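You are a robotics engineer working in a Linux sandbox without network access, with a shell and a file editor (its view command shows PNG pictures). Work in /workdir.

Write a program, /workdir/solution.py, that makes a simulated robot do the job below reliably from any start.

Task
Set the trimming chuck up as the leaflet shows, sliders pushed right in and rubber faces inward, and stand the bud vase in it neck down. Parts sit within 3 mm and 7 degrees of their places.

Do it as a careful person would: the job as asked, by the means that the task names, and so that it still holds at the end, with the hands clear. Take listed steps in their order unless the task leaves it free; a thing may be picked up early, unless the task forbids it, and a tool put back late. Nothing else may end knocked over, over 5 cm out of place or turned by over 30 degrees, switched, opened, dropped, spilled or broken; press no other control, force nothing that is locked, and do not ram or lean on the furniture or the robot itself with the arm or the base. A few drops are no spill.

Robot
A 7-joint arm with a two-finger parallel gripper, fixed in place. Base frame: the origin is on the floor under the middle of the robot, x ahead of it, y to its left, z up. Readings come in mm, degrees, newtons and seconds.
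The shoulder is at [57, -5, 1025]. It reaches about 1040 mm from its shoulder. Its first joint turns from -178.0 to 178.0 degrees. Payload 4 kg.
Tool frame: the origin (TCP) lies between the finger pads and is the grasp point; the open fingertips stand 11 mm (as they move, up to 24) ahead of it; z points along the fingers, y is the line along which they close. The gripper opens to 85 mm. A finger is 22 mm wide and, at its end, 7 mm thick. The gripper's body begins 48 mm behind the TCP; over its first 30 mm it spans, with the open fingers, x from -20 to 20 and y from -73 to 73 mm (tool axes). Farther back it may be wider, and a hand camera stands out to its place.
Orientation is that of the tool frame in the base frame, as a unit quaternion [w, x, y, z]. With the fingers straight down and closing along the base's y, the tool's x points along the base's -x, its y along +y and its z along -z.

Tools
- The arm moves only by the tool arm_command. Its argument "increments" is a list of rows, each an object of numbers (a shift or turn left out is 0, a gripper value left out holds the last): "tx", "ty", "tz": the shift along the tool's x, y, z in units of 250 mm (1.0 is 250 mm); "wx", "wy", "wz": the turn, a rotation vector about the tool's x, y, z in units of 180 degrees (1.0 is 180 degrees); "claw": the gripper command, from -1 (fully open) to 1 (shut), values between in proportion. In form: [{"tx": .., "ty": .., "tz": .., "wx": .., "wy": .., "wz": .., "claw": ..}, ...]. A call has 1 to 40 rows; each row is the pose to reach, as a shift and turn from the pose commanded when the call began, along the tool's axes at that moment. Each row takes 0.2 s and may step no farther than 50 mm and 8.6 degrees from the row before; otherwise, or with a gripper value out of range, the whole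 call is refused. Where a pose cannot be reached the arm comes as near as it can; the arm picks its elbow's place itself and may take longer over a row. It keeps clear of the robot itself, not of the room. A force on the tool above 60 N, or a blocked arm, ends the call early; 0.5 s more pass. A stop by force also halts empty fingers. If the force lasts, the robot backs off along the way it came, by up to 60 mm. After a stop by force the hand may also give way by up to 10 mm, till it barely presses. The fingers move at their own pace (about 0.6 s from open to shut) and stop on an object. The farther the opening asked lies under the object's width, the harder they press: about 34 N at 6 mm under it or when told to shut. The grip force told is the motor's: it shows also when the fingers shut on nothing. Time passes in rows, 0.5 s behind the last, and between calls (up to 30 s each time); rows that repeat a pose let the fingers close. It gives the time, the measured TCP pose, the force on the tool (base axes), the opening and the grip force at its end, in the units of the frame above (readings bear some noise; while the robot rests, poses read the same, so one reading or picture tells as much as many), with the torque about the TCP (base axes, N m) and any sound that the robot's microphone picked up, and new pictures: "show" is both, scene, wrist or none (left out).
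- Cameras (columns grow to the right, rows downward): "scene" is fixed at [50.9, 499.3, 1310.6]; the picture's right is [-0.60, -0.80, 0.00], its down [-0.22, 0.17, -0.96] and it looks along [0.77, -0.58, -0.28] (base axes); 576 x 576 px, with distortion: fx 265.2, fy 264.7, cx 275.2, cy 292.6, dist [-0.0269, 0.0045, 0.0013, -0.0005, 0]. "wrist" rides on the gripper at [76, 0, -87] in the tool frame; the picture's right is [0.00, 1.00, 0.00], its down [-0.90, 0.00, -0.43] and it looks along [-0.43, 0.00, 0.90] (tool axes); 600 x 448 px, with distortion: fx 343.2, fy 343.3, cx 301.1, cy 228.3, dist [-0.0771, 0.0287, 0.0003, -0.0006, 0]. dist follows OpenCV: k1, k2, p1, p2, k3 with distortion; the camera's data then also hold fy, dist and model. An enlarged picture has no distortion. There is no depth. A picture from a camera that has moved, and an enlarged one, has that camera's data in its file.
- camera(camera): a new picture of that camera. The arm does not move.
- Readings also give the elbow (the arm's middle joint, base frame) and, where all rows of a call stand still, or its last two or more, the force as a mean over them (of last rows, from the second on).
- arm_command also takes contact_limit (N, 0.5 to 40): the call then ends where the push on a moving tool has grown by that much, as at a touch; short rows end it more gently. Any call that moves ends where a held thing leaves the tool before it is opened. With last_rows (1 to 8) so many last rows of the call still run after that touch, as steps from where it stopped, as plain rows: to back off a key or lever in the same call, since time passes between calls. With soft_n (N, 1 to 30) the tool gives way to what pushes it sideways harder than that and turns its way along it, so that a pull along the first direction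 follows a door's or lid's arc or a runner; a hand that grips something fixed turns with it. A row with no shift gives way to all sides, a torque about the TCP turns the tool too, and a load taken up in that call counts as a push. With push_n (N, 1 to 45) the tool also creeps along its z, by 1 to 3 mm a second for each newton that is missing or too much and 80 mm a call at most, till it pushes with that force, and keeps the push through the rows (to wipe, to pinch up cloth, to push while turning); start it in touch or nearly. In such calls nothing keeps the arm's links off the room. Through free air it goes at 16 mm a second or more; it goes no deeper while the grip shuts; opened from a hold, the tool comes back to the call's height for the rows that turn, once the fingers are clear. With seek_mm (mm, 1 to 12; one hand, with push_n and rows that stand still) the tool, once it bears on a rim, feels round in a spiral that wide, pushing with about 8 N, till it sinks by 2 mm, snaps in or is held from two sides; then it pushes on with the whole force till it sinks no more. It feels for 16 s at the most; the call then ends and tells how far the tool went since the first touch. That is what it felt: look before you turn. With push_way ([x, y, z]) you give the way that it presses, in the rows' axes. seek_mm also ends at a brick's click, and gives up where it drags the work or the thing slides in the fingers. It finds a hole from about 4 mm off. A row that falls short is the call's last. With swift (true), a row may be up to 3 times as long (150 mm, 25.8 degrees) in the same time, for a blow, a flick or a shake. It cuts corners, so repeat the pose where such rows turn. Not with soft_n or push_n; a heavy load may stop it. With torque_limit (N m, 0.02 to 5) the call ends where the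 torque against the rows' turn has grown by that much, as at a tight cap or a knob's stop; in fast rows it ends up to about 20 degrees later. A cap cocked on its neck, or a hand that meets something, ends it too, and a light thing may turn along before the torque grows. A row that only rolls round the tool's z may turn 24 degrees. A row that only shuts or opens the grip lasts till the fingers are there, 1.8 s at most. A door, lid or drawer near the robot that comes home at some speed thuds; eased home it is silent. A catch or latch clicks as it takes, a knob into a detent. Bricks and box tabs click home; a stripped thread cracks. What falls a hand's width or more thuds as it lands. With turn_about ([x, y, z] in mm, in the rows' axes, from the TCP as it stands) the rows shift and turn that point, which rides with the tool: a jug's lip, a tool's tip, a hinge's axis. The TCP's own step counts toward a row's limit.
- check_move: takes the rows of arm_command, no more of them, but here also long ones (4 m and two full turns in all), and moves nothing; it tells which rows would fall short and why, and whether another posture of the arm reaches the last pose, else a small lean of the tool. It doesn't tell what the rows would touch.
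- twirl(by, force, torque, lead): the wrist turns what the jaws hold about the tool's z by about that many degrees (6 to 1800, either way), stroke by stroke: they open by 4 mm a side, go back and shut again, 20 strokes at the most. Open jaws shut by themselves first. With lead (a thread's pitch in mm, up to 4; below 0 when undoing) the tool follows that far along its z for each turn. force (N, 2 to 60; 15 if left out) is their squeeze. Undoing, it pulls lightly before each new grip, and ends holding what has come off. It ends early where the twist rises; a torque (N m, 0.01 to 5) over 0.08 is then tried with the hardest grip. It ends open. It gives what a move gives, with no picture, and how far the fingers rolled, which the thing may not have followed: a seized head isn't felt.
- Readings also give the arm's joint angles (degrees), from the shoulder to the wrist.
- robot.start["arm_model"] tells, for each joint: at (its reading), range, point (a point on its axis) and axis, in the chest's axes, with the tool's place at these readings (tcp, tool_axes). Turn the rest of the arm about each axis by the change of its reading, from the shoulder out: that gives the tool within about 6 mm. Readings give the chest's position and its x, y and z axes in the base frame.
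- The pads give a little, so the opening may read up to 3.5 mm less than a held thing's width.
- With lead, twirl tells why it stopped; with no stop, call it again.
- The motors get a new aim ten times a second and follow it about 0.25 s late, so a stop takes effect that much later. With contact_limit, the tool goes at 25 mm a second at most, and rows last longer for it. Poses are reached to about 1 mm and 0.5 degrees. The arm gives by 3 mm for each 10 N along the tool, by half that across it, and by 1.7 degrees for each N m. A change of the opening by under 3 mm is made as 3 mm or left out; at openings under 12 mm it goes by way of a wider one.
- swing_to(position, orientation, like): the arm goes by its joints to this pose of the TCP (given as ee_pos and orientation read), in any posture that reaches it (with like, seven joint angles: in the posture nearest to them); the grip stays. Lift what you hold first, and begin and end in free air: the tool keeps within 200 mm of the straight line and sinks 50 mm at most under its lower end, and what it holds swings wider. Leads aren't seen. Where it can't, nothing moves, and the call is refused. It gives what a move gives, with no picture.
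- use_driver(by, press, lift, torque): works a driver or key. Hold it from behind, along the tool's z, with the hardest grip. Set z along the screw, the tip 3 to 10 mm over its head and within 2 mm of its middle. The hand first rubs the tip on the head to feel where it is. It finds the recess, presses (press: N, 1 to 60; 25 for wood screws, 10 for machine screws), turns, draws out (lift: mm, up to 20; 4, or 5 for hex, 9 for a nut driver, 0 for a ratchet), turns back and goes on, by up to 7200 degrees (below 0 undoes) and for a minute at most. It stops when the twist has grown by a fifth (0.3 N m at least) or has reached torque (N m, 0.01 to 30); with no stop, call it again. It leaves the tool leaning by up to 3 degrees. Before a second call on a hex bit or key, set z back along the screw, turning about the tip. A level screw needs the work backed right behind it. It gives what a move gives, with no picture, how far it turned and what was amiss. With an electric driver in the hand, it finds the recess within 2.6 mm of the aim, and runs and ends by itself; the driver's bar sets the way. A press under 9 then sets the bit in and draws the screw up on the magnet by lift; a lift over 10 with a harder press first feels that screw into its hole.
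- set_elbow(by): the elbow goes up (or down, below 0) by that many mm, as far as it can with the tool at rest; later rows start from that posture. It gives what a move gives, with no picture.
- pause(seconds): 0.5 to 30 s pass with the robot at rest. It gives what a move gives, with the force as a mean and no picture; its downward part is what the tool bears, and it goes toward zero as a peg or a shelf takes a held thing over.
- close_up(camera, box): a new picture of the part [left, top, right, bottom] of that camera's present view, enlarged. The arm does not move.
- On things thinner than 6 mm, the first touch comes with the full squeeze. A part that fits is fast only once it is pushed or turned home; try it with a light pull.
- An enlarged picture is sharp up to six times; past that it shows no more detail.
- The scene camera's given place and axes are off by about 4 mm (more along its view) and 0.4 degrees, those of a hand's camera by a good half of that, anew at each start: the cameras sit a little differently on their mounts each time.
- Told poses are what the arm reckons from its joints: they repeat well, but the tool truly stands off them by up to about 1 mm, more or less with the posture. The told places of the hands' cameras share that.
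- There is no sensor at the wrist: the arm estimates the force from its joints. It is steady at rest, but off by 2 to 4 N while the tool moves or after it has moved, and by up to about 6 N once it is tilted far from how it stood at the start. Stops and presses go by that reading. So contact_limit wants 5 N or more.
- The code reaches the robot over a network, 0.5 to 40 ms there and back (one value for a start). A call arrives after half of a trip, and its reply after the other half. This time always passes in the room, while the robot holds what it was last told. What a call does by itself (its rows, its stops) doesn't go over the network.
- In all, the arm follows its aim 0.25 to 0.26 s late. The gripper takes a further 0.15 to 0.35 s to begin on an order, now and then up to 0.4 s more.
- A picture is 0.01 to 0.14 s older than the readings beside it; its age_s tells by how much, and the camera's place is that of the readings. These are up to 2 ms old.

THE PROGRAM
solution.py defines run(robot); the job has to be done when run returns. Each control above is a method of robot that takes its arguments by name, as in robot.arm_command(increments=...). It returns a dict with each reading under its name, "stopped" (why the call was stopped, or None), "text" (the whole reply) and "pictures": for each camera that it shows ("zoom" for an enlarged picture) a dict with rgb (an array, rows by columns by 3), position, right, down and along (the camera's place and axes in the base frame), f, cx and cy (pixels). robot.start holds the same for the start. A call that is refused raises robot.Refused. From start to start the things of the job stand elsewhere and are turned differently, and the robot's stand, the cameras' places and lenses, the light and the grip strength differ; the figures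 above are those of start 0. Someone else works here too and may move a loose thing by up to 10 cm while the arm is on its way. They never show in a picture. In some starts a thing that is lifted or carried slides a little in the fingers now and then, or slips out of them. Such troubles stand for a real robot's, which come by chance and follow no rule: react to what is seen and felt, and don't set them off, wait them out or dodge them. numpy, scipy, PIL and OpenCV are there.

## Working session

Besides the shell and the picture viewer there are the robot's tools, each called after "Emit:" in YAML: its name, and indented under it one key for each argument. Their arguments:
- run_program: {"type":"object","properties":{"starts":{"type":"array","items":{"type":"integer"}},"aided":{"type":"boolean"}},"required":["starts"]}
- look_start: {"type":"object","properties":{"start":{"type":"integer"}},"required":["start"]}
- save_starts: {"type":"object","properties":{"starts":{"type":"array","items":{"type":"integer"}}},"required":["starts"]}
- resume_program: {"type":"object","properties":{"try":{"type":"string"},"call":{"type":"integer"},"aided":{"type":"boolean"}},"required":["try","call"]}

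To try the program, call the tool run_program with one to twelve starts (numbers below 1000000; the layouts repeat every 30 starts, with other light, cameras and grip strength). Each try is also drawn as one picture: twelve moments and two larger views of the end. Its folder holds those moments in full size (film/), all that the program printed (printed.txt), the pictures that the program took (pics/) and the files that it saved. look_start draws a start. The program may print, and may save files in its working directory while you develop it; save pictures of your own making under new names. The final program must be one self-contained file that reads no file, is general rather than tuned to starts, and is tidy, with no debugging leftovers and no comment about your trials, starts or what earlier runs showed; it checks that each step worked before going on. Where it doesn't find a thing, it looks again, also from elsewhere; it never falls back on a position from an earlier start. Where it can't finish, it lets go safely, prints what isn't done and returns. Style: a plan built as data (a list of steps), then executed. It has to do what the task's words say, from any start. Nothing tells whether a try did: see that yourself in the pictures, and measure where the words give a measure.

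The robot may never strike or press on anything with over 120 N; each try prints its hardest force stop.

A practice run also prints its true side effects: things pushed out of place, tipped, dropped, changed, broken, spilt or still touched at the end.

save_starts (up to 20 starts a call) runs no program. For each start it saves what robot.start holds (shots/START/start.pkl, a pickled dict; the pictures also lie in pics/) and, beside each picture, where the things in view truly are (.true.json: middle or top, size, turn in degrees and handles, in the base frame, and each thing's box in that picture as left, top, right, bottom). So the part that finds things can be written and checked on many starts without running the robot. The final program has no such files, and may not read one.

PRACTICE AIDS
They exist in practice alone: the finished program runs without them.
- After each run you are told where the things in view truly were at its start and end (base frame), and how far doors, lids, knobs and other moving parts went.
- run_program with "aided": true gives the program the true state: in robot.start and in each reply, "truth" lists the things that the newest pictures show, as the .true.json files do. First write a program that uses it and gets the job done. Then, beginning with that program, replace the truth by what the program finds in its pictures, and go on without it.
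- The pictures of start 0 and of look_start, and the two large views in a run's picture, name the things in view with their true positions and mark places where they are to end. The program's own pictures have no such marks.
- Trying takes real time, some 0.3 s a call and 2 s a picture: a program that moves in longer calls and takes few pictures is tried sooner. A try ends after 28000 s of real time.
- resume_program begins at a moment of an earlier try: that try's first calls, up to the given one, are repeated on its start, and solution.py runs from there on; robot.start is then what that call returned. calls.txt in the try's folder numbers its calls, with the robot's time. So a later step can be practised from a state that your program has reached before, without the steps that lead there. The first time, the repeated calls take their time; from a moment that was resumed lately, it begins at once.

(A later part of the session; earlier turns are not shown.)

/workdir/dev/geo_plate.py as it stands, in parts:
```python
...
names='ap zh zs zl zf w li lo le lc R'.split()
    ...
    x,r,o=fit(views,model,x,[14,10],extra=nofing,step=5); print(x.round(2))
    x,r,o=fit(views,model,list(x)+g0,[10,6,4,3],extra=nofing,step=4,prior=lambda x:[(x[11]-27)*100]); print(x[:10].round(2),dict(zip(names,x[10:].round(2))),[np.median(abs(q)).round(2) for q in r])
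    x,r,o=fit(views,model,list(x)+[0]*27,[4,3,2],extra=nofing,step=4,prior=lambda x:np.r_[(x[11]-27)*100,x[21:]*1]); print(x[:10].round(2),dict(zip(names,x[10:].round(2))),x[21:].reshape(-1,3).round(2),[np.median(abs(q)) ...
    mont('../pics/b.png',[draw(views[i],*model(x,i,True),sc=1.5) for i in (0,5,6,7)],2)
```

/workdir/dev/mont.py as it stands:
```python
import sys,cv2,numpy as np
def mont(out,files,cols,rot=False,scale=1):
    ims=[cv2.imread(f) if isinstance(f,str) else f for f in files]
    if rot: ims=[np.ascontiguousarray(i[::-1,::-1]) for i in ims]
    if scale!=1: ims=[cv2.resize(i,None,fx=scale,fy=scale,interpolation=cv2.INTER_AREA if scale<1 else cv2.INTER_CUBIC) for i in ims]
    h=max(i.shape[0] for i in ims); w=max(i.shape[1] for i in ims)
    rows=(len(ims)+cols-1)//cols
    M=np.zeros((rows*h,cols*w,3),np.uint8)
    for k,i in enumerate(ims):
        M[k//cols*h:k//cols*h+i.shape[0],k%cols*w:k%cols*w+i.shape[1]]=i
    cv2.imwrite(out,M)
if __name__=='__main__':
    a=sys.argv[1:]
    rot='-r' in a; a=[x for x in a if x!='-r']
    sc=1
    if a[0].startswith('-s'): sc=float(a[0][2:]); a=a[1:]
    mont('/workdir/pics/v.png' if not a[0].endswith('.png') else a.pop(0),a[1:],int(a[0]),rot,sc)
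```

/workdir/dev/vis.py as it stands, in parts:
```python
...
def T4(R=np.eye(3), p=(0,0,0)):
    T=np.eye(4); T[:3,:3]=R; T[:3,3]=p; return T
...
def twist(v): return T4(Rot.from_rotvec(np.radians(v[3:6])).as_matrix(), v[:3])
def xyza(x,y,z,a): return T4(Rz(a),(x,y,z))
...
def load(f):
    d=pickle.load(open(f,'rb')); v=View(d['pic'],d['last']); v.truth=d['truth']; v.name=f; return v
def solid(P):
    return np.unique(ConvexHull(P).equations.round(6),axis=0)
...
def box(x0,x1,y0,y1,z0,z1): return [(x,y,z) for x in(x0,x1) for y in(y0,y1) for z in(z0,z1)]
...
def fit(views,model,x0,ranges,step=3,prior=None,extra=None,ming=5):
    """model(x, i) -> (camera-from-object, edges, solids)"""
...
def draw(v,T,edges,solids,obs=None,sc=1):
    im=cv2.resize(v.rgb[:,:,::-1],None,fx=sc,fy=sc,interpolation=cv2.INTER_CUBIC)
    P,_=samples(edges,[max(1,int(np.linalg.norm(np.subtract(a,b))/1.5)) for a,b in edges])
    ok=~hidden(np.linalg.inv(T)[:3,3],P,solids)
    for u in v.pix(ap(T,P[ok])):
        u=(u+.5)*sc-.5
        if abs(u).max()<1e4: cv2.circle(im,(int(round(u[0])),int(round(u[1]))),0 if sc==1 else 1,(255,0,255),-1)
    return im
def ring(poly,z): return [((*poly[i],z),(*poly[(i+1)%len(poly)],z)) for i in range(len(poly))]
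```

View /workdir/pics/b.png

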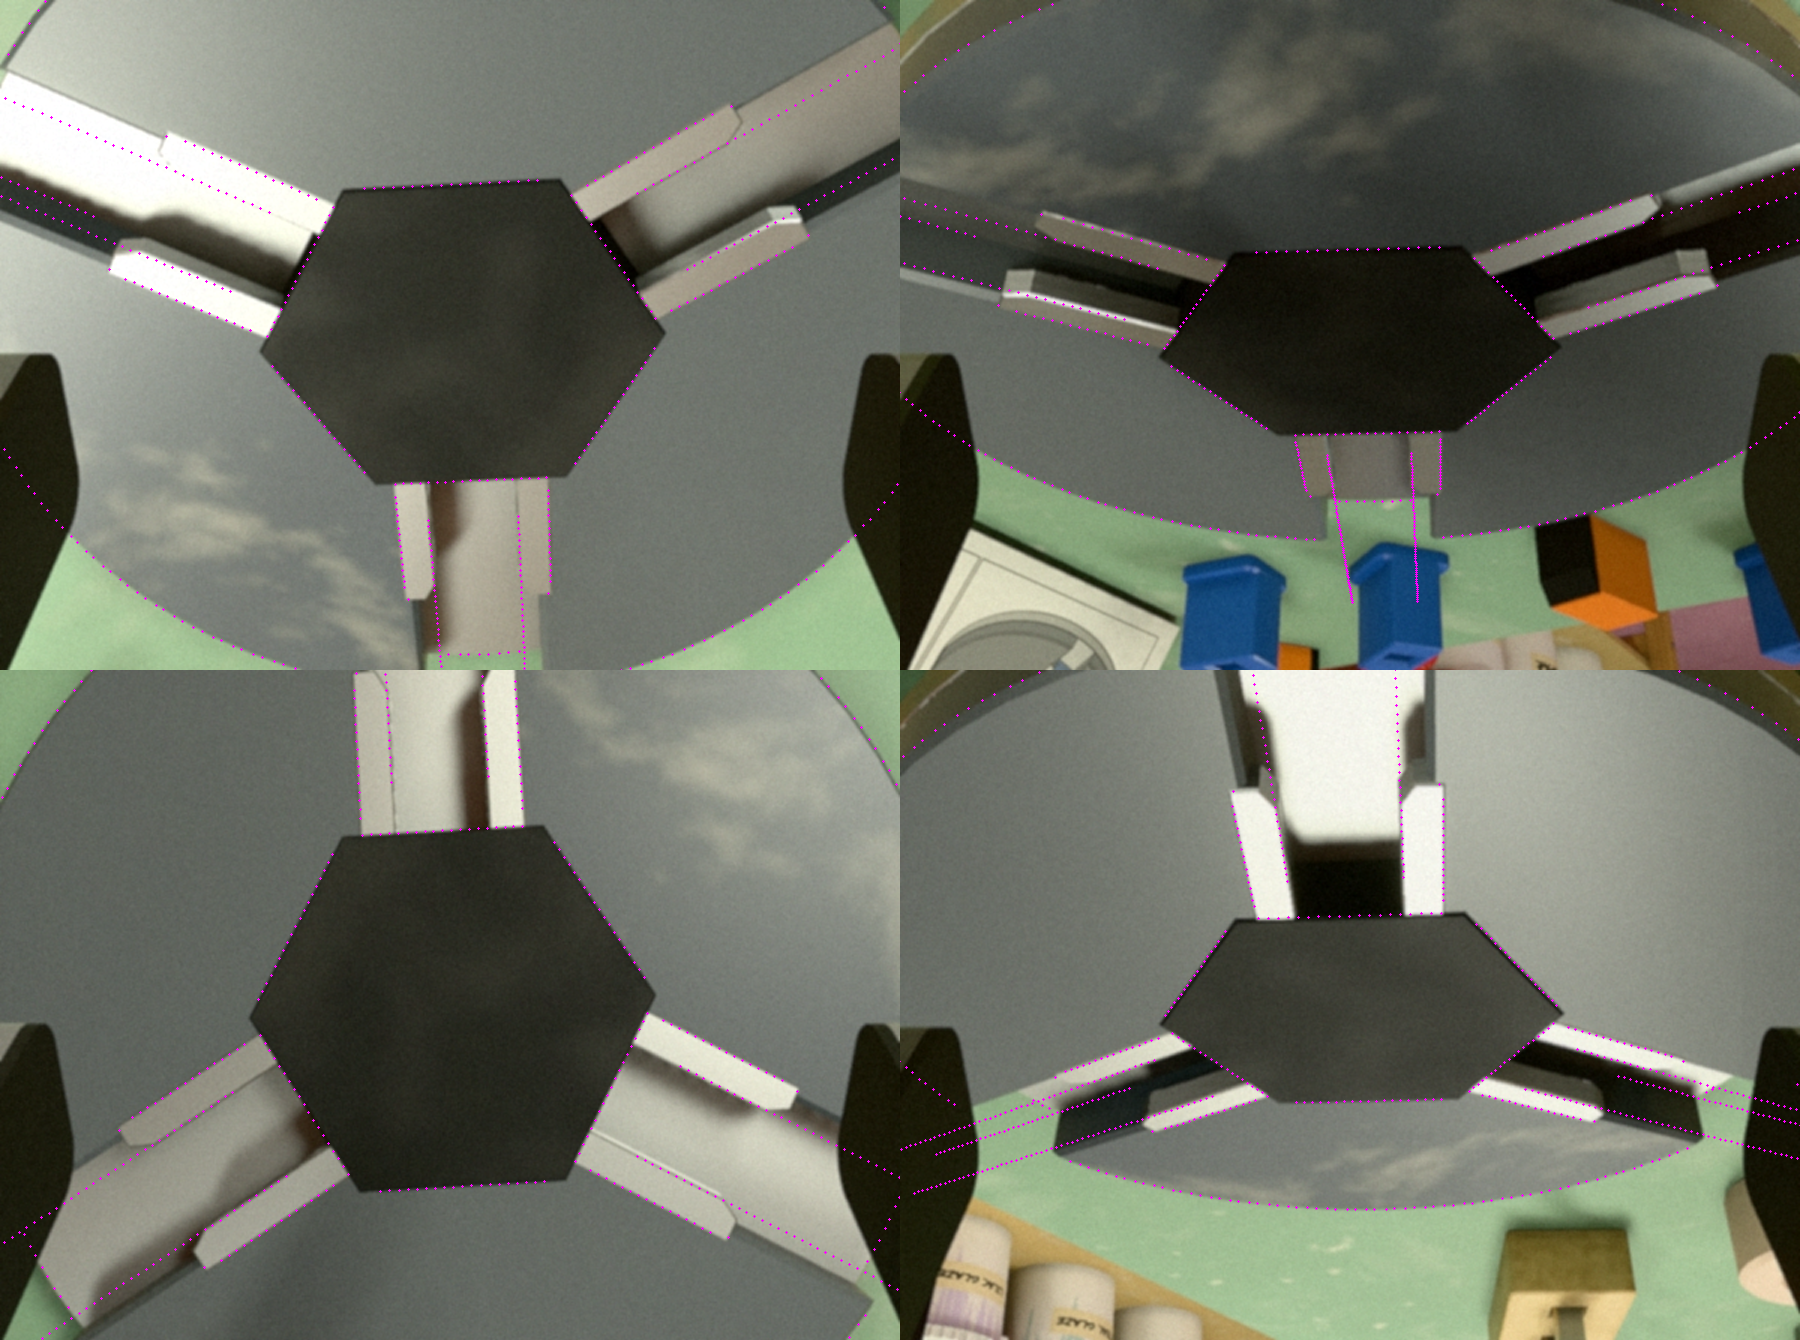

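```bash
cd /workdir/dev; sed -i 's/^g0=.*/g0=[40,27,25.4,27,12.5,15.8,11.2,18.7,78,5,115]/; s/prior=lambda x:\[(x\[11\]-27)\*100\]/prior=lambda x:[(x[11]-27)*100,(x[20]-115)*100,(x[19]-5)*100]/; s/np.r_\[(x\[11\]-27)\*100,/np.r_[(x[11]-27)*100,(x[20]-115)*100,(x[19]-5)*100,/' geo_plate.py; sed -i '1a np.set_printoptions(suppress=True,linewidth=200,legacy="1.25")' vis.py;  time python3 geo_plate.py
```

```text
[534.49  78.69 740.   -56.49  -0.87  -0.14  -3.24   0.14  -0.14  -0.25]
[534.59  78.73 739.98 -56.69  -0.72  -0.29  -3.22   0.11  -0.16  -0.08] {'ap': 40.1, 'zh': 27.0, 'zs': 25.14, 'zl': 26.95, 'zf': 12.5, 'w': 15.79, 'li': 11.05, 'lo': 18.74, 'le': 78.08, 'lc': 5.0, 'R': 115.0} [0.28, 0.4, 0.37, 0.33, 0.81, 0.55, 0.92, 0.57, 1.15]
[534.59  78.76 739.81 -56.73  -0.08  -0.21  -2.99   0.14  -0.29  -0.05] {'ap': 40.1, 'zh': 27.0, 'zs': 25.17, 'zl': 26.93, 'zf': 12.62, 'w': 15.83, 'li': 11.14, 'lo': 18.72, 'le': 78.01, 'lc': 5.0, 'R': 115.0} [[-0.06  0.11  0.17]
 [-0.18  0.01  0.16]
 [-0.02 -0.02 -0.22]
 [-0.02  0.01  0.24]
 [ 0.32 -0.13  0.34]
 [ 0.14 -0.17 -0.13]
 [-0.31 -0.24 -0.1 ]
 [-0.36  0.05 -0.29]
 [ 0.5   0.37 -0.17]] [0.28, 0.19, 0.24, 0.21, 0.3, 0.55, 0.17, 0.39, 0.23]
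real	0m19.641s
user	0m20.653s
sys	0m0.088s
```

```bash
cd /workdir/runs/006_start1;  python3 ../../dev/mont.py -s0.75 ../../pics/b.png 4 der?z.png jaw?z.png ock?z.png ase?z.png
```

```text
(no output)
```

View /workdir/pics/b.png

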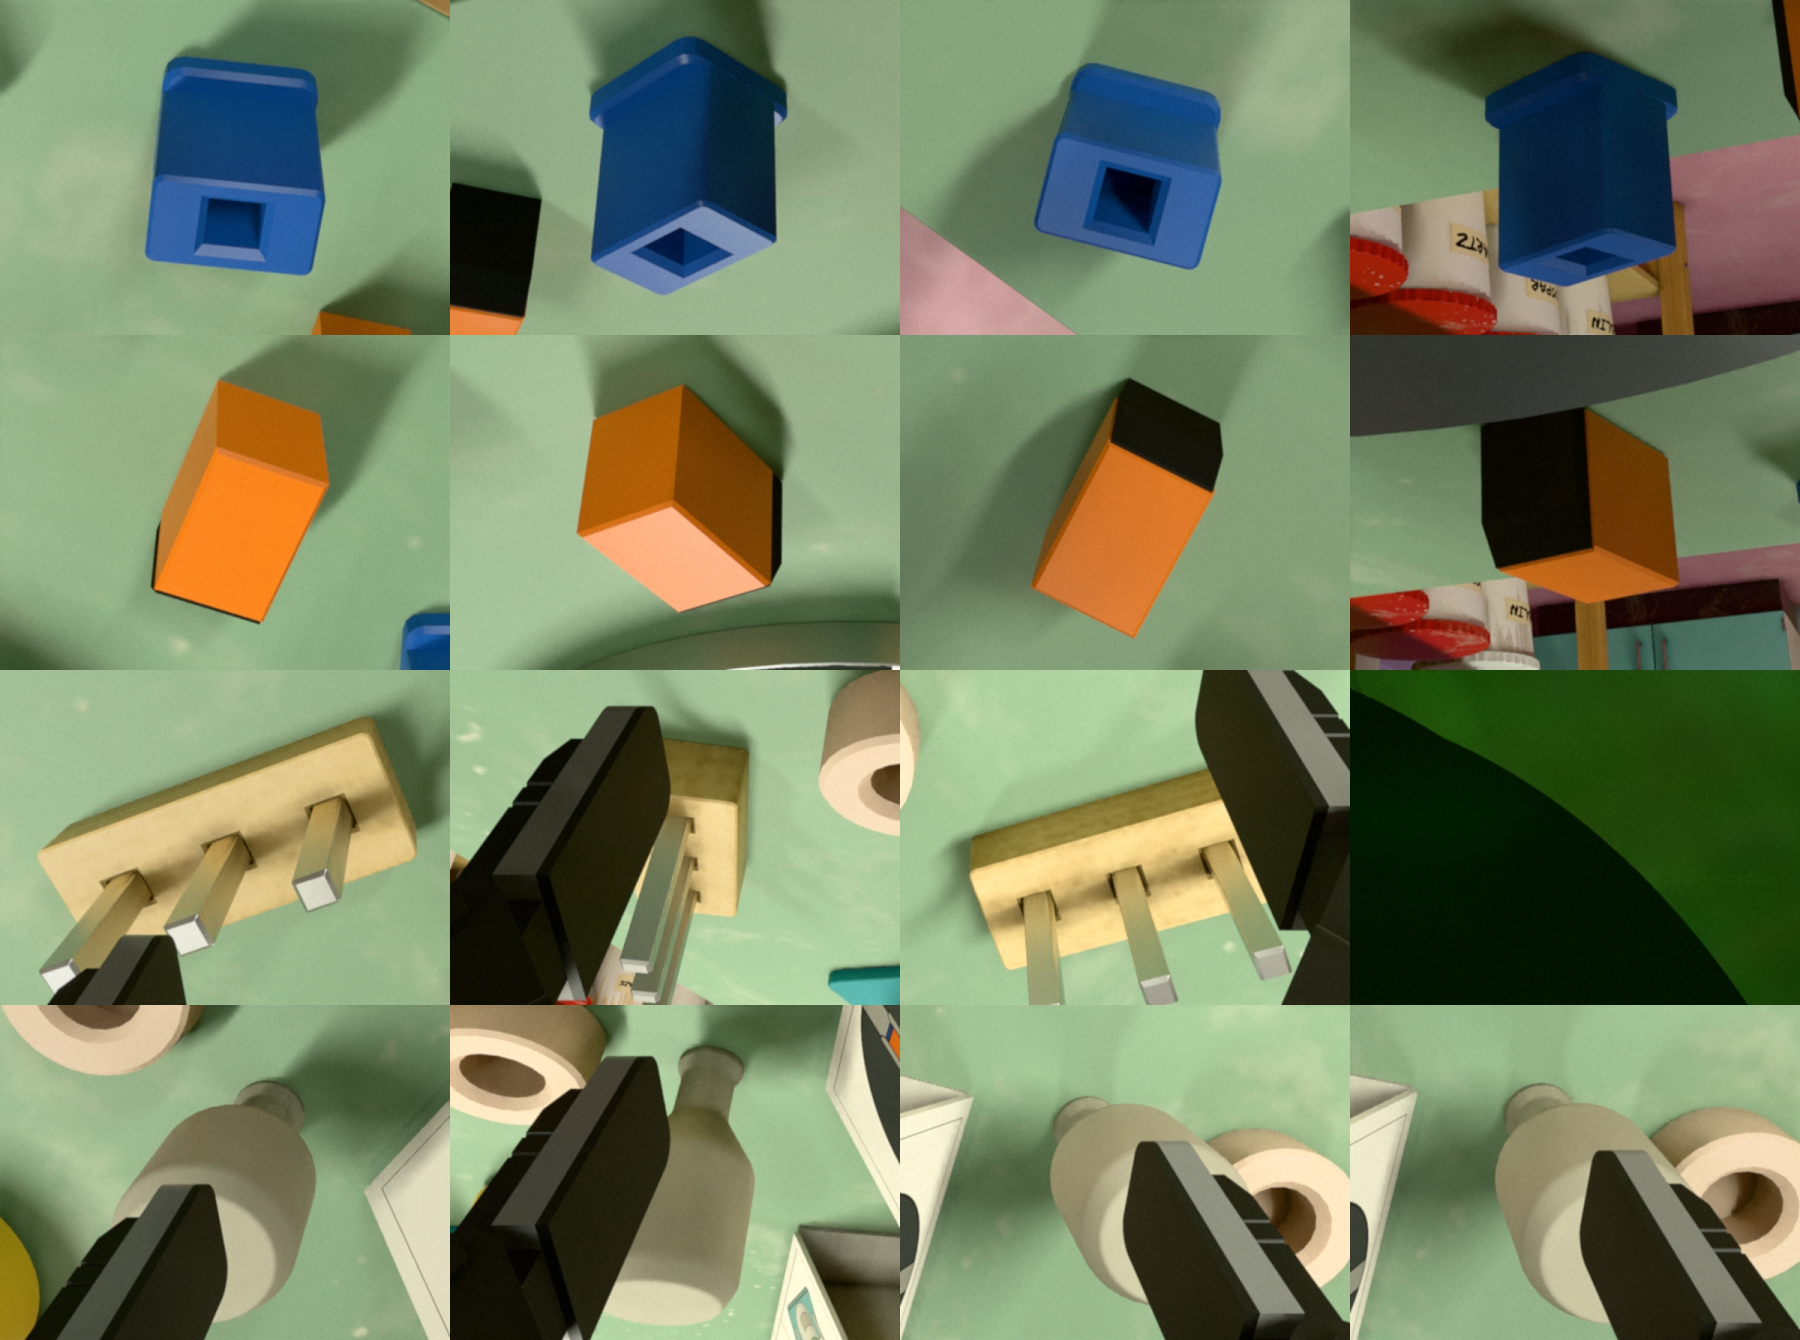

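```bash
cd /workdir/dev; cat > geo_parts.py <<'EOF'
from vis import *
from mont import mont
from geo_plate import nofing
HE=twist([-0.4,-0.25,-3.1,0.13,-0.22,-0.06])
def rect(a,b,x=0): return [(x+a,b),(x-a,b),(x-a,-b),(x+a,-b)]
def short(E,c):
    out=[]
    for a,b in E:
        a=np.array(a,float);b=np.array(b,float);d=(b-a)/np.linalg.norm(b-a); out.append((a+d*c,b-d*c))
    return out
def slider(g):
    a,b,h,fa,fb,fz,ho,hi,hz,c,hx=g
    E=short(ring(rect(a-c,b-c),h),1.5)+short(ring(rect(a,b),h-c),1.5)+short(ring(rect(fa,fb),fz),3)+short(ring(rect(fa,fb),0),3)+ring(rect(ho,ho,hx),h)+ring(rect(hi,hi,hx),hz)
    E+=[((x,y,fz+2),(x,y,h-2)) for x,y in rect(a-.5,b-.5)]
    S=[box(-a+.6,-hi-1,-b+.6,b-.6,0,h),box(hi+1,a-.6,-b+.6,b-.6,0,h),box(-a+.6,a-.6,hi+1,b-.6,0,h),box(-a+.6,a-.6,-b+.6,-hi-1,0,h),box(-fa,fa,-fb,fb,0,fz),box(-a+1,a-1,-b+1,b-1,0,hz-1)]
    return E,S
def jaw(g):
    x0,x1,b,h,c,xr,zr,br=g
    L=(x1-x0)/2;m=(x0+x1)/2
    E=ring(rect(L-c,b-c,m),h)+ring(rect(L,b,m),h-c)+ring(rect(L,b,m),0)+[((x,y,1),(x,y,h-1)) for x,y in rect(L,b,m)]
    E+=[((xr,br,zr),(xr,-br,zr)),((xr,br,0),(xr,-br,0))]
    for s in(1,-1): E+=[((xr,s*br,0),(xr,s*br,zr))]
    return E,[box(x0,x1,-b,b,0,h-c),box(xr,x0,-br,br,0,zr)]
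def block(g):
    a,b,h,p,r,zt,c,ho=g
    E=short(ring(rect(a,b),h)+ring(rect(a,b),0),4); S=[box(-a,a,-b,b,0,h)]
    for x in(-p,0,p):
        E+=ring(rect(r-c,r-c,x),zt)+[((u,v,h+3),(u,v,zt-2)) for u,v in rect(r,r,x)]+ring(rect(ho,ho,x),h)
        S.append(box(x-r,x+r,-r,r,0,zt-1))
    return E,S
def go(files,fn,g0,names,pose,out):
    views=[load(f) for f in files]
    def model(x,i,sol=False):
        E,S=fn(g0 if len(x)==3 else x[3:3+len(g0)]); T=views[i].told@HE
        k=3+len(g0)
        if len(x)>k: T=T4(p=x[k+3*i:k+3*i+3])@T
        return np.linalg.inv(T)@xyza(x[0],x[1],740,x[2]),E,([solid(s) for s in S] if sol else None)
    x,r,o=fit(views,model,pose,[14,8,5],extra=nofing,step=1.5)
    k=3+len(g0)
    x,r,o=fit(views,model,list(x)+g0+[0]*3*len(views),[6,4,3,2,2],extra=nofing,step=1.5,prior=lambda x:np.r_[x[k:]*3,(x[3:k]-g0)*.5],ming=3)
    print(x[:3].round(2),dict(zip(names.split(),x[3:].round(2))),x[k:].round(1),[np.median(abs(q)).round(2) for q in r])
    return [draw(views[i],*model(x,i,True)) for i in out]
if __name__=='__main__':
  R5='../runs/005_start1/';R6='../runs/006_start1/'
  ims=go([R6+f'der{k}z.pkl' for k in range(4)]+[R5+'slider0z.pkl'],slider,[15,10,36,16,15,5,6.8,5.3,34.5,.8,0],'a b h fa fb fz ho hi hz c hx',[489,317,-157],[0,1,2])
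  ims+=go([R6+f'jaw{k}z.pkl' for k in range(3)]+[R5+'jaw1z.pkl'],jaw,[-15,19,11,28,.8,-19,20,10.5],'x0 x1 b h c xr zr br',[547,267,105],[0,1,3])
  ims+=go([R6+f'ock{k}z.pkl' for k in range(3)]+[R5+'lockz.pkl'],block,[57.5,23,24,36,5,76,1,7],'a b h p r zt c ho',[476,-181,-118],[0,2,3])
  mont('../pics/b.png',ims,3)
EOF
python3 geo_parts.py
```

```text
[ 489.46  317.13 -156.89] {'a': 16.14, 'b': 10.08, 'h': 35.94, 'fa': 16.2, 'fb': 15.1, 'fz': 4.26, 'ho': 6.91, 'hi': 5.36, 'hz': 34.44, 'c': 0.81, 'hx': 0.0} [-0.1  0.3 -0.5  0.3  0.8 -0.6  0.3 -0.2 -0.6 -0.1 -0.9 -0.6 -0.5  0.  -0.4] [0.27, 0.31, 0.21, 0.28, 0.24]
[547.62 266.79 105.37] {'x0': -14.55, 'x1': 18.94, 'b': 11.12, 'h': 27.61, 'c': 0.81, 'xr': -19.39, 'zr': 19.87, 'br': 10.54} [-0.2  0.4 -0.5  0.8  0.4 -0.7  0.3 -0.6 -0.4 -0.9 -0.1 -0.2] [0.26, 0.21, 0.16, 0.28]
[ 476.41 -180.95 -118.28] {'a': 57.95, 'b': 23.21, 'h': 22.64, 'p': 36.25, 'r': 4.85, 'zt': 76.01, 'c': 0.9, 'ho': 6.67} [ 0.1  0.5 -0.5 -0.1  0.4 -1.   0.7 -0.6 -0.5 -0.7 -0.3 -0.2] [0.17, 0.16, 0.35, 0.16]
```

View /workdir/pics/b.png

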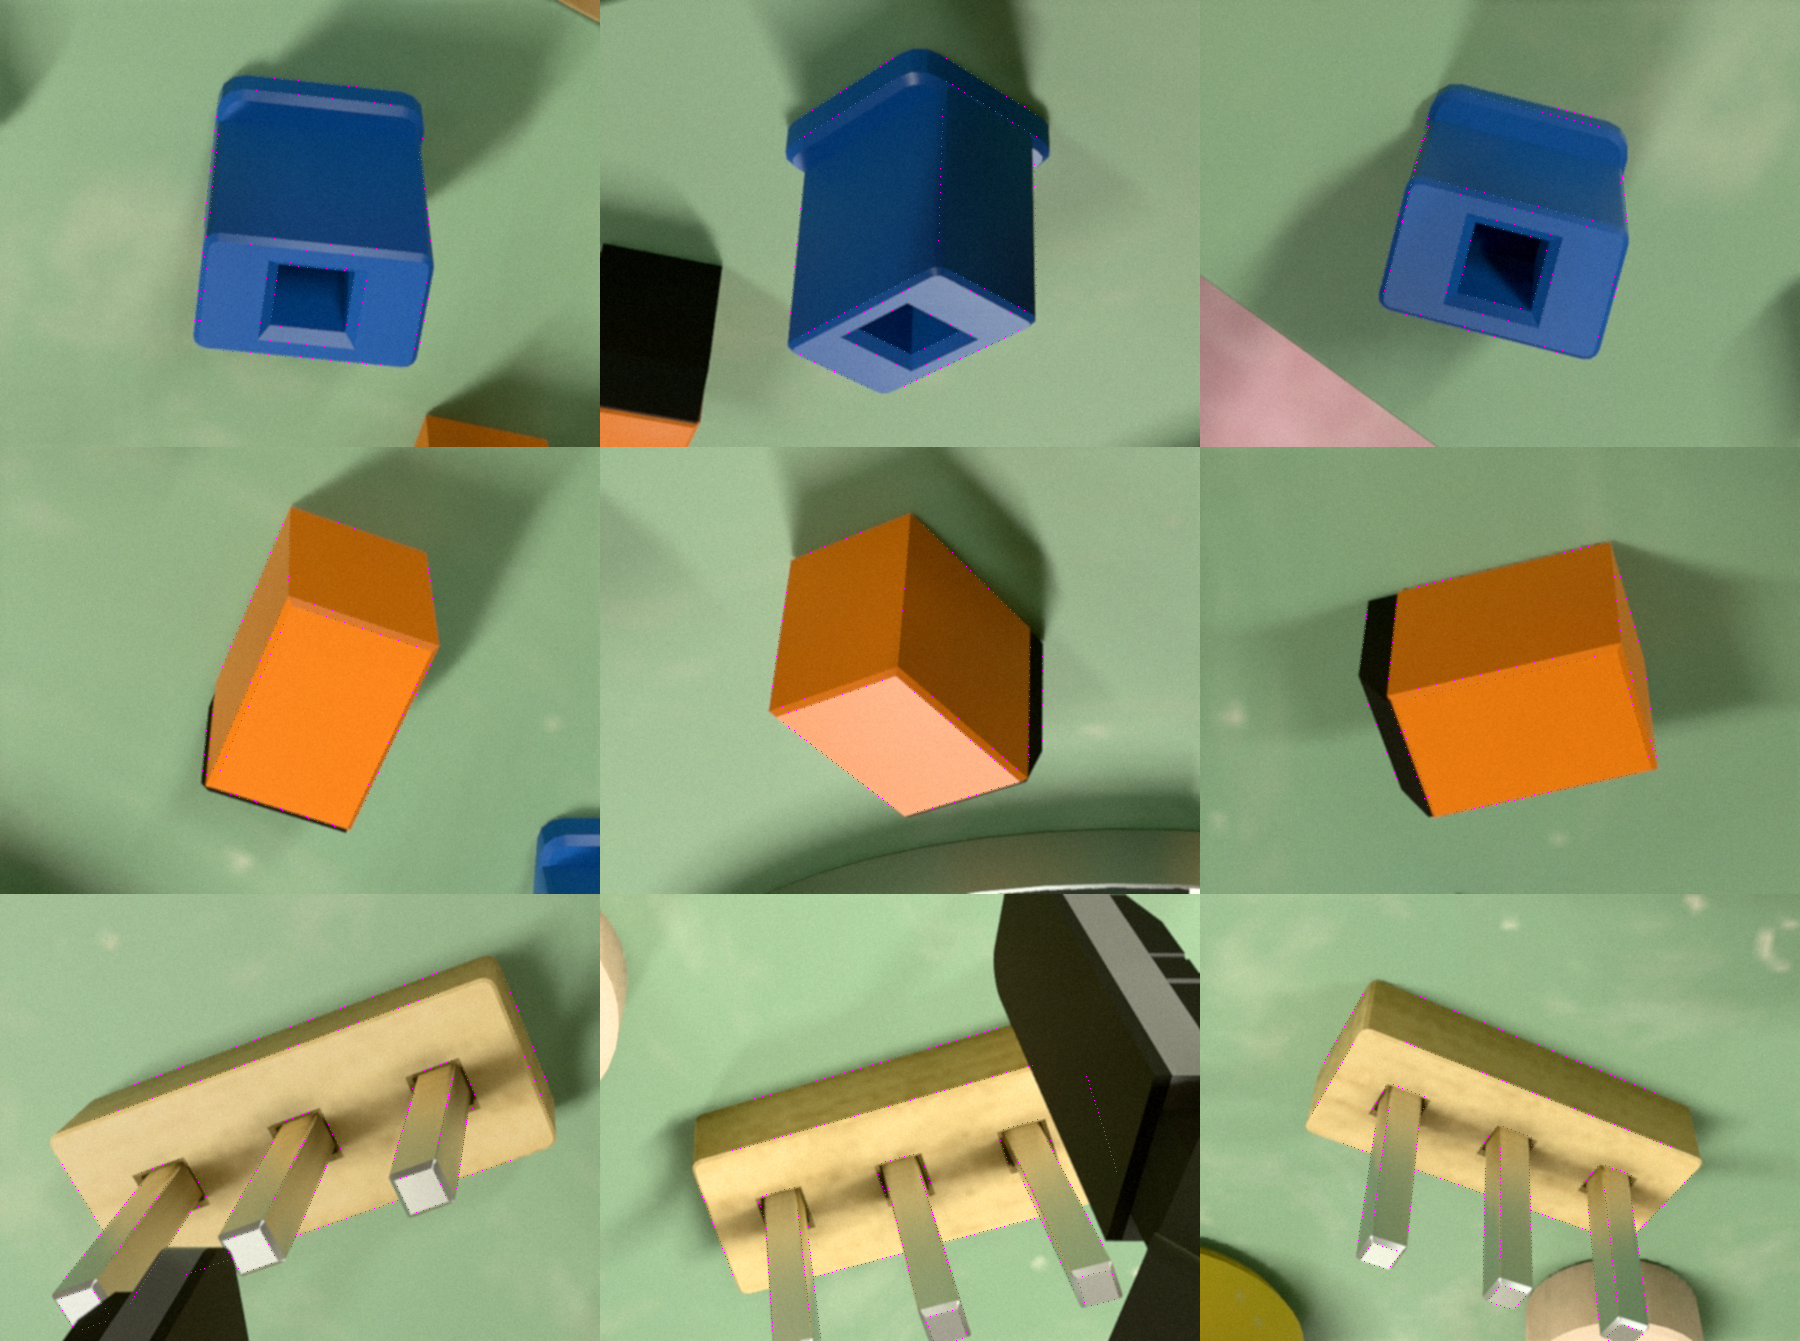

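```bash
cd /workdir; cat > dev/arm0.py <<'EOF'
import pickle
import numpy as np, cv2
from scipy.spatial.transform import Rotation

def frame(R=np.eye(3), p=(0, 0, 0)):
    T = np.eye(4); T[:3, :3], T[:3, 3] = R, p
    return T
def shift(x=0., y=0., z=0.): return frame(p=(x, y, z))
def turn(axis, deg): return frame(Rotation.from_euler(axis, deg, degrees=True).as_matrix())
def rotvec(R): return Rotation.from_matrix(R[:3, :3]).as_rotvec(degrees=True)
def spin(v): return frame(Rotation.from_rotvec(v, degrees=True).as_matrix())
def wrap(d): return (d + 180) % 360 - 180
inv = np.linalg.inv; norm = np.linalg.norm
FLIP = turn('x', 180)
def hand_pose(p, yaw, pitch=0): return shift(*p) @ turn('z', yaw) @ FLIP @ turn('y', pitch)
def split(T):
    z = T[:3, 2]; ax = np.cross([0, 0, -1], z)
    lean = ax / max(norm(ax), 1e-9) * np.degrees(np.arctan2(norm(ax), -z[2]))
    U = spin(-lean) @ T
    w = T[:3, 3] - 309.5 * z
    az = np.degrees(np.arctan2(w[1], w[0] - 60))
    return lean, az + wrap(np.degrees(np.arctan2(U[1, 0], U[0, 0])) - az)
def between(A, B, step=40, astep=7.5):
    (la, ya), (lb, yb) = split(A), split(B)
    n = int(max(1, np.ceil(norm(B[:3, 3] - A[:3, 3]) / step), np.ceil(np.hypot(norm(lb - la), yb - ya) / astep)))
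    return [shift(*(A[:3, 3] + (B[:3, 3] - A[:3, 3]) * u)) @ spin(la + (lb - la) * u) @ turn('z', ya + (yb - ya) * u) @ FLIP for u in np.arange(1, n + 1) / n]
class Arm:
    def __init__(s, robot):
        s.robot = robot; s.take(robot.start); s.aim = s.pose.copy(); s.n = 0
    def take(s, r):
        s.last = r; w, x, y, z = r['orientation']
        s.pose = frame(Rotation.from_quat([x, y, z, w]).as_matrix(), r['ee_pos'])
    def rows(s, poses, **kw):
        while poses:
            part, poses = poses[:40], poses[40:]
            inc = []
            for T in part:
                D = inv(s.aim) @ T
                inc.append(dict(zip(('tx', 'ty', 'tz', 'wx', 'wy', 'wz'), map(float, [*D[:3, 3] / 250, *rotvec(D) / 180]))))
            s.take(s.robot.arm_command(increments=inc, **kw))
            if s.last['stopped'] or 'out of reach' in s.last['text']:
                print('   !', s.last['stopped'], [l for l in s.last['text'].split('\n') if 'reach' in l])
                s.aim = s.pose.copy(); return False
            s.aim = part[-1]
        return True
    def go(s, T, step=40, hold=0, **kw):
        return s.rows(between(s.aim, T, step) + [T] * hold, **kw)
    def settle(s, T, n=2):
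        for _ in range(n):
            e = inv(s.pose) @ T
            if norm(e[:3, 3]) < .2 and norm(rotvec(e)) < .2: break
            s.aim = s.pose.copy(); s.rows([T, T])
    def grip(s, gap):
        s.take(s.robot.arm_command(increments=[{'claw': float(np.clip(1 - gap / 42.5, -1, 1))}]))
    def show(s, tag=''):
        l = s.last; e = inv(s.aim) @ s.pose
        print(tag, 'pos', l['ee_pos'], 'err', (s.pose[:3, 3] - s.aim[:3, 3]).round(1), rotvec(e).round(1), 'F', l['ft_force'], 'gap', l['finger_gap'], l['grasp_force'], 'q', [int(q) for q in l['joint angles']], 't', l['clock'])
    def shot(s, name, cam='wrist', box=None):
        r = s.robot.camera(camera=cam) if box is None else s.robot.close_up(camera=cam, box=[int(b) for b in box])
        p = r['pictures'][cam if box is None else 'zoom']
        pickle.dump(dict(pic=p, truth=r.get('truth'), last={k: v for k, v in s.last.items() if k != 'pictures'}), open(name + '.pkl', 'wb'))
        cv2.imwrite(name + '.png', p['rgb'][:, :, ::-1]); s.truth = r.get('truth')
        return p
    def home(s, T, like):
        x, y, z, w = Rotation.from_matrix(T[:3, :3]).as_quat()
        s.take(s.robot.swing_to(position=T[:3, 3].tolist(), orientation=[w, x, y, z], like=like)); s.aim = T
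def things(t, name): return [o for o in t if o['name'] == name]
EOF
cat dev/arm0.py > solution.py; cat >> solution.py <<'EOF'

def run(robot):
    a = Arm(robot); a.show()
    try:
        a.home(hand_pose([480, 0, 1120], 0), [0, 20, 0, 70, 0, 90, 0])
    except robot.Refused as e:
        print('refused', e)
        return
    a.show()
    for k, (p, yaw, pitch) in enumerate([([480, -60, 1120], 0, 0), ([560, -60, 1120], 0, 35), ([560, 280, 1120], 0, 35), ([460, 280, 1120], 0, 0)]):
        a.go(hand_pose(p, yaw, pitch), hold=1); a.shot(f's{k}')
    a.show()
EOF
```

```text
(no output)
```

Emit:
run_program:
  starts: [8,7,28]
  aided: true

```text
start 8: the program ran to its end; ended at 15 s after 9 calls; force stops 0; side effects: none; picture: runs/007_start8/film.png
truly, at the start (base frame, mm): chuck plate middle [670.0, 155.0, 753.0], turned -90.0 degrees; chuck slider middle [482.0, 321.0, 758.0], turned 177.0 degrees; square rod middle [555.0, -35.0, 781.0], turned -79.0 degrees; chuck jaw middle [561.0, 380.0, 754.0], turned -42.0 degrees; chuck slider middle [598.0, 308.0, 758.0], turned -6.0 degrees; square rod middle [562.0, -70.0, 781.0], turned -79.0 degrees; chuck jaw middle [749.0, 317.0, 754.0], turned -167.0 degrees; chuck slider middle [668.0, 338.0, 758.0], turned -98.0 degrees; square rod middle [569.0, -105.0, 781.0], turned -79.0 degrees; chuck jaw middle [762.0, 415.0, 754.0], turned 99.0 degrees; upturned bud vase middle [736.0, -94.0, 793.0], turned -75.0 degrees; rod block middle [562.0, -70.0, 752.0], turned -79.0 degrees; bisque collar middle [695.0, -40.0, 755.0], turned -90.0 degrees; red thumb nut middle [610.0, -315.0, 876.0], turned -90.0 degrees; torn screen middle [700.0, -220.0, 760.0], turned -90.0 degrees
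truly, at the end (base frame, mm): chuck plate middle [670.0, 155.0, 753.0], turned -90.0 degrees; chuck slider middle [482.0, 321.0, 758.0], turned 177.0 degrees; square rod middle [555.0, -35.0, 781.0], turned -79.0 degrees; chuck jaw middle [561.0, 380.0, 754.0], turned -42.0 degrees; chuck slider middle [598.0, 308.0, 758.0], turned -6.0 degrees; square rod middle [562.0, -70.0, 781.0], turned -79.0 degrees; chuck jaw middle [749.0, 317.0, 754.0], turned -167.0 degrees; chuck slider middle [668.0, 338.0, 758.0], turned -98.0 degrees; square rod middle [569.0, -105.0, 781.0], turned -79.0 degrees; chuck jaw middle [762.0, 415.0, 754.0], turned 99.0 degrees; upturned bud vase middle [736.0, -94.0, 793.0], turned -75.0 degrees
 pos [458.1, 26.9, 1027.0] err [0. 0. 0.] [ 0. -0.  0.] F [0.0, 0.0, 0.0] gap 85.3 0.1 q [130, -45, 82, 95, 44, 91, 130] t 0.0
 pos [480.3, -0.2, 1119.7] err [ 0.3 -0.2 -0.3] [ 0.  -0.2 -0.1] F [-0.6, -0.3, -1.0] gap 85.3 0.0 q [-2, 14, -3, 75, 0, 89, 0] t 7.3
 pos [460.3, 279.8, 1120.1] err [ 0.3 -0.2  0.1] [-0.1 -0.1 -0.2] F [-0.4, 0.2, -0.6] gap 85.3 0.1 q [22, 26, -23, 60, 10, 94, -42] t 14.8

start 7: the program ran to its end; ended at 14 s after 9 calls; force stops 0; side effects: none; picture: runs/007_start7/film.png
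truly, at the start (base frame, mm): chuck plate middle [586.0, 211.0, 753.0], turned -178.0 degrees; chuck slider middle [366.0, 378.0, 758.0], turned 96.0 degrees; square rod middle [478.0, 43.0, 781.0], turned -101.0 degrees; chuck jaw middle [417.0, 444.0, 754.0], turned 145.0 degrees; chuck slider middle [587.0, 455.0, 758.0], turned 104.0 degrees; square rod middle [471.0, 8.0, 781.0], turned -101.0 degrees; chuck jaw middle [488.0, 410.0, 754.0], turned 111.0 degrees; chuck slider middle [572.0, 381.0, 758.0], turned -22.0 degrees; square rod middle [465.0, -27.0, 781.0], turned -101.0 degrees; chuck jaw middle [634.0, 398.0, 754.0], turned 11.0 degrees; upturned bud vase middle [597.0, 12.0, 799.0], turned -118.0 degrees
truly, at the end (base frame, mm): chuck plate middle [586.0, 211.0, 753.0], turned -178.0 degrees; chuck slider middle [366.0, 378.0, 758.0], turned 96.0 degrees; square rod middle [478.0, 43.0, 781.0], turned -101.0 degrees; chuck jaw middle [417.0, 444.0, 754.0], turned 145.0 degrees; chuck slider middle [587.0, 455.0, 758.0], turned 104.0 degrees; square rod middle [471.0, 8.0, 781.0], turned -101.0 degrees; chuck jaw middle [488.0, 410.0, 754.0], turned 111.0 degrees; chuck slider middle [572.0, 381.0, 758.0], turned -22.0 degrees; square rod middle [465.0, -27.0, 781.0], turned -101.0 degrees; chuck jaw middle [634.0, 398.0, 754.0], turned 11.0 degrees; upturned bud vase middle [597.0, 12.0, 799.0], turned -118.0 degrees
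 pos [249.3, 355.6, 1004.0] err [0. 0. 0.] [0. 0. 0.] F [0.0, 0.0, 0.0] gap 85.2 0.0 q [61, 15, 0, 96, 0, 68, 118] t 0.0
 pos [479.4, 0.1, 1119.8] err [-0.6  0.1 -0.2] [0.2 0.1 0. ] F [-0.3, 0.3, 0.6] gap 85.2 0.0 q [-3, 14, -3, 76, 0, 89, 0] t 6.7
 pos [459.9, 279.9, 1119.7] err [-0.1 -0.1 -0.3] [-0.2  0.2 -0.2] F [0.8, -0.8, 0.0] gap 85.2 0.0 q [23, 26, -21, 61, 9, 94, -41] t 13.9

start 28: the program ran to its end; ended at 15 s after 9 calls; force stops 0; side effects: none; picture: runs/007_start28/film.png
truly, at the start (base frame, mm): chuck plate middle [670.0, 155.0, 753.0], turned -90.0 degrees; chuck slider middle [577.0, 384.0, 758.0], turned -154.0 degrees; square rod middle [519.0, -16.0, 781.0], turned -56.0 degrees; chuck jaw middle [856.0, 409.0, 754.0], turned -132.0 degrees; chuck slider middle [514.0, 265.0, 758.0], turned -143.0 degrees; square rod middle [539.0, -46.0, 781.0], turned -56.0 degrees; chuck jaw middle [667.0, 329.0, 754.0], turned 57.0 degrees; chuck slider middle [645.0, 402.0, 758.0], turned 149.0 degrees; square rod middle [559.0, -76.0, 781.0], turned -56.0 degrees; chuck jaw middle [600.0, 309.0, 754.0], turned 29.0 degrees; upturned bud vase middle [778.0, -39.0, 793.0], turned 27.0 degrees
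truly, at the end (base frame, mm): chuck plate middle [670.0, 155.0, 753.0], turned -90.0 degrees; chuck slider middle [577.0, 384.0, 758.0], turned -154.0 degrees; square rod middle [519.0, -16.0, 781.0], turned -56.0 degrees; chuck jaw middle [856.0, 409.0, 754.0], turned -132.0 degrees; chuck slider middle [514.0, 265.0, 758.0], turned -143.0 degrees; square rod middle [539.0, -46.0, 781.0], turned -56.0 degrees; chuck jaw middle [667.0, 329.0, 754.0], turned 57.0 degrees; chuck slider middle [645.0, 402.0, 758.0], turned 149.0 degrees; square rod middle [559.0, -76.0, 781.0], turned -56.0 degrees; chuck jaw middle [600.0, 309.0, 754.0], turned 29.0 degrees; upturned bud vase middle [778.0, -39.0, 793.0], turned 27.0 degrees
 pos [345.9, 274.9, 1014.7] err [0. 0. 0.] [0. 0. 0.] F [0.0, 0.0, 0.0] gap 85.2 0.0 q [37, 14, -7, 96, 1, 69, 134] t 0.0
 pos [479.8, 0.2, 1120.1] err [-0.2  0.2  0.1] [ 0.1  0.  -0.2] F [0.8, 0.2, 0.3] gap 85.2 0.1 q [-1, 14, -2, 75, 0, 89, 0] t 7.5
 pos [460.3, 280.2, 1120.4] err [0.3 0.2 0.4] [ 0.1  0.3 -0.2] F [0.2, -0.5, -0.1] gap 85.2 0.0 q [22, 26, -22, 61, 9, 94, -42] t 14.8
```

```bash
cd /workdir/runs;  python3 ../dev/mont.py -s0.75 ../pics/b.png 4 007_start8/s?.png 007_start7/s?.png 007_start28/s?.png
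```

```text
(no output)
```

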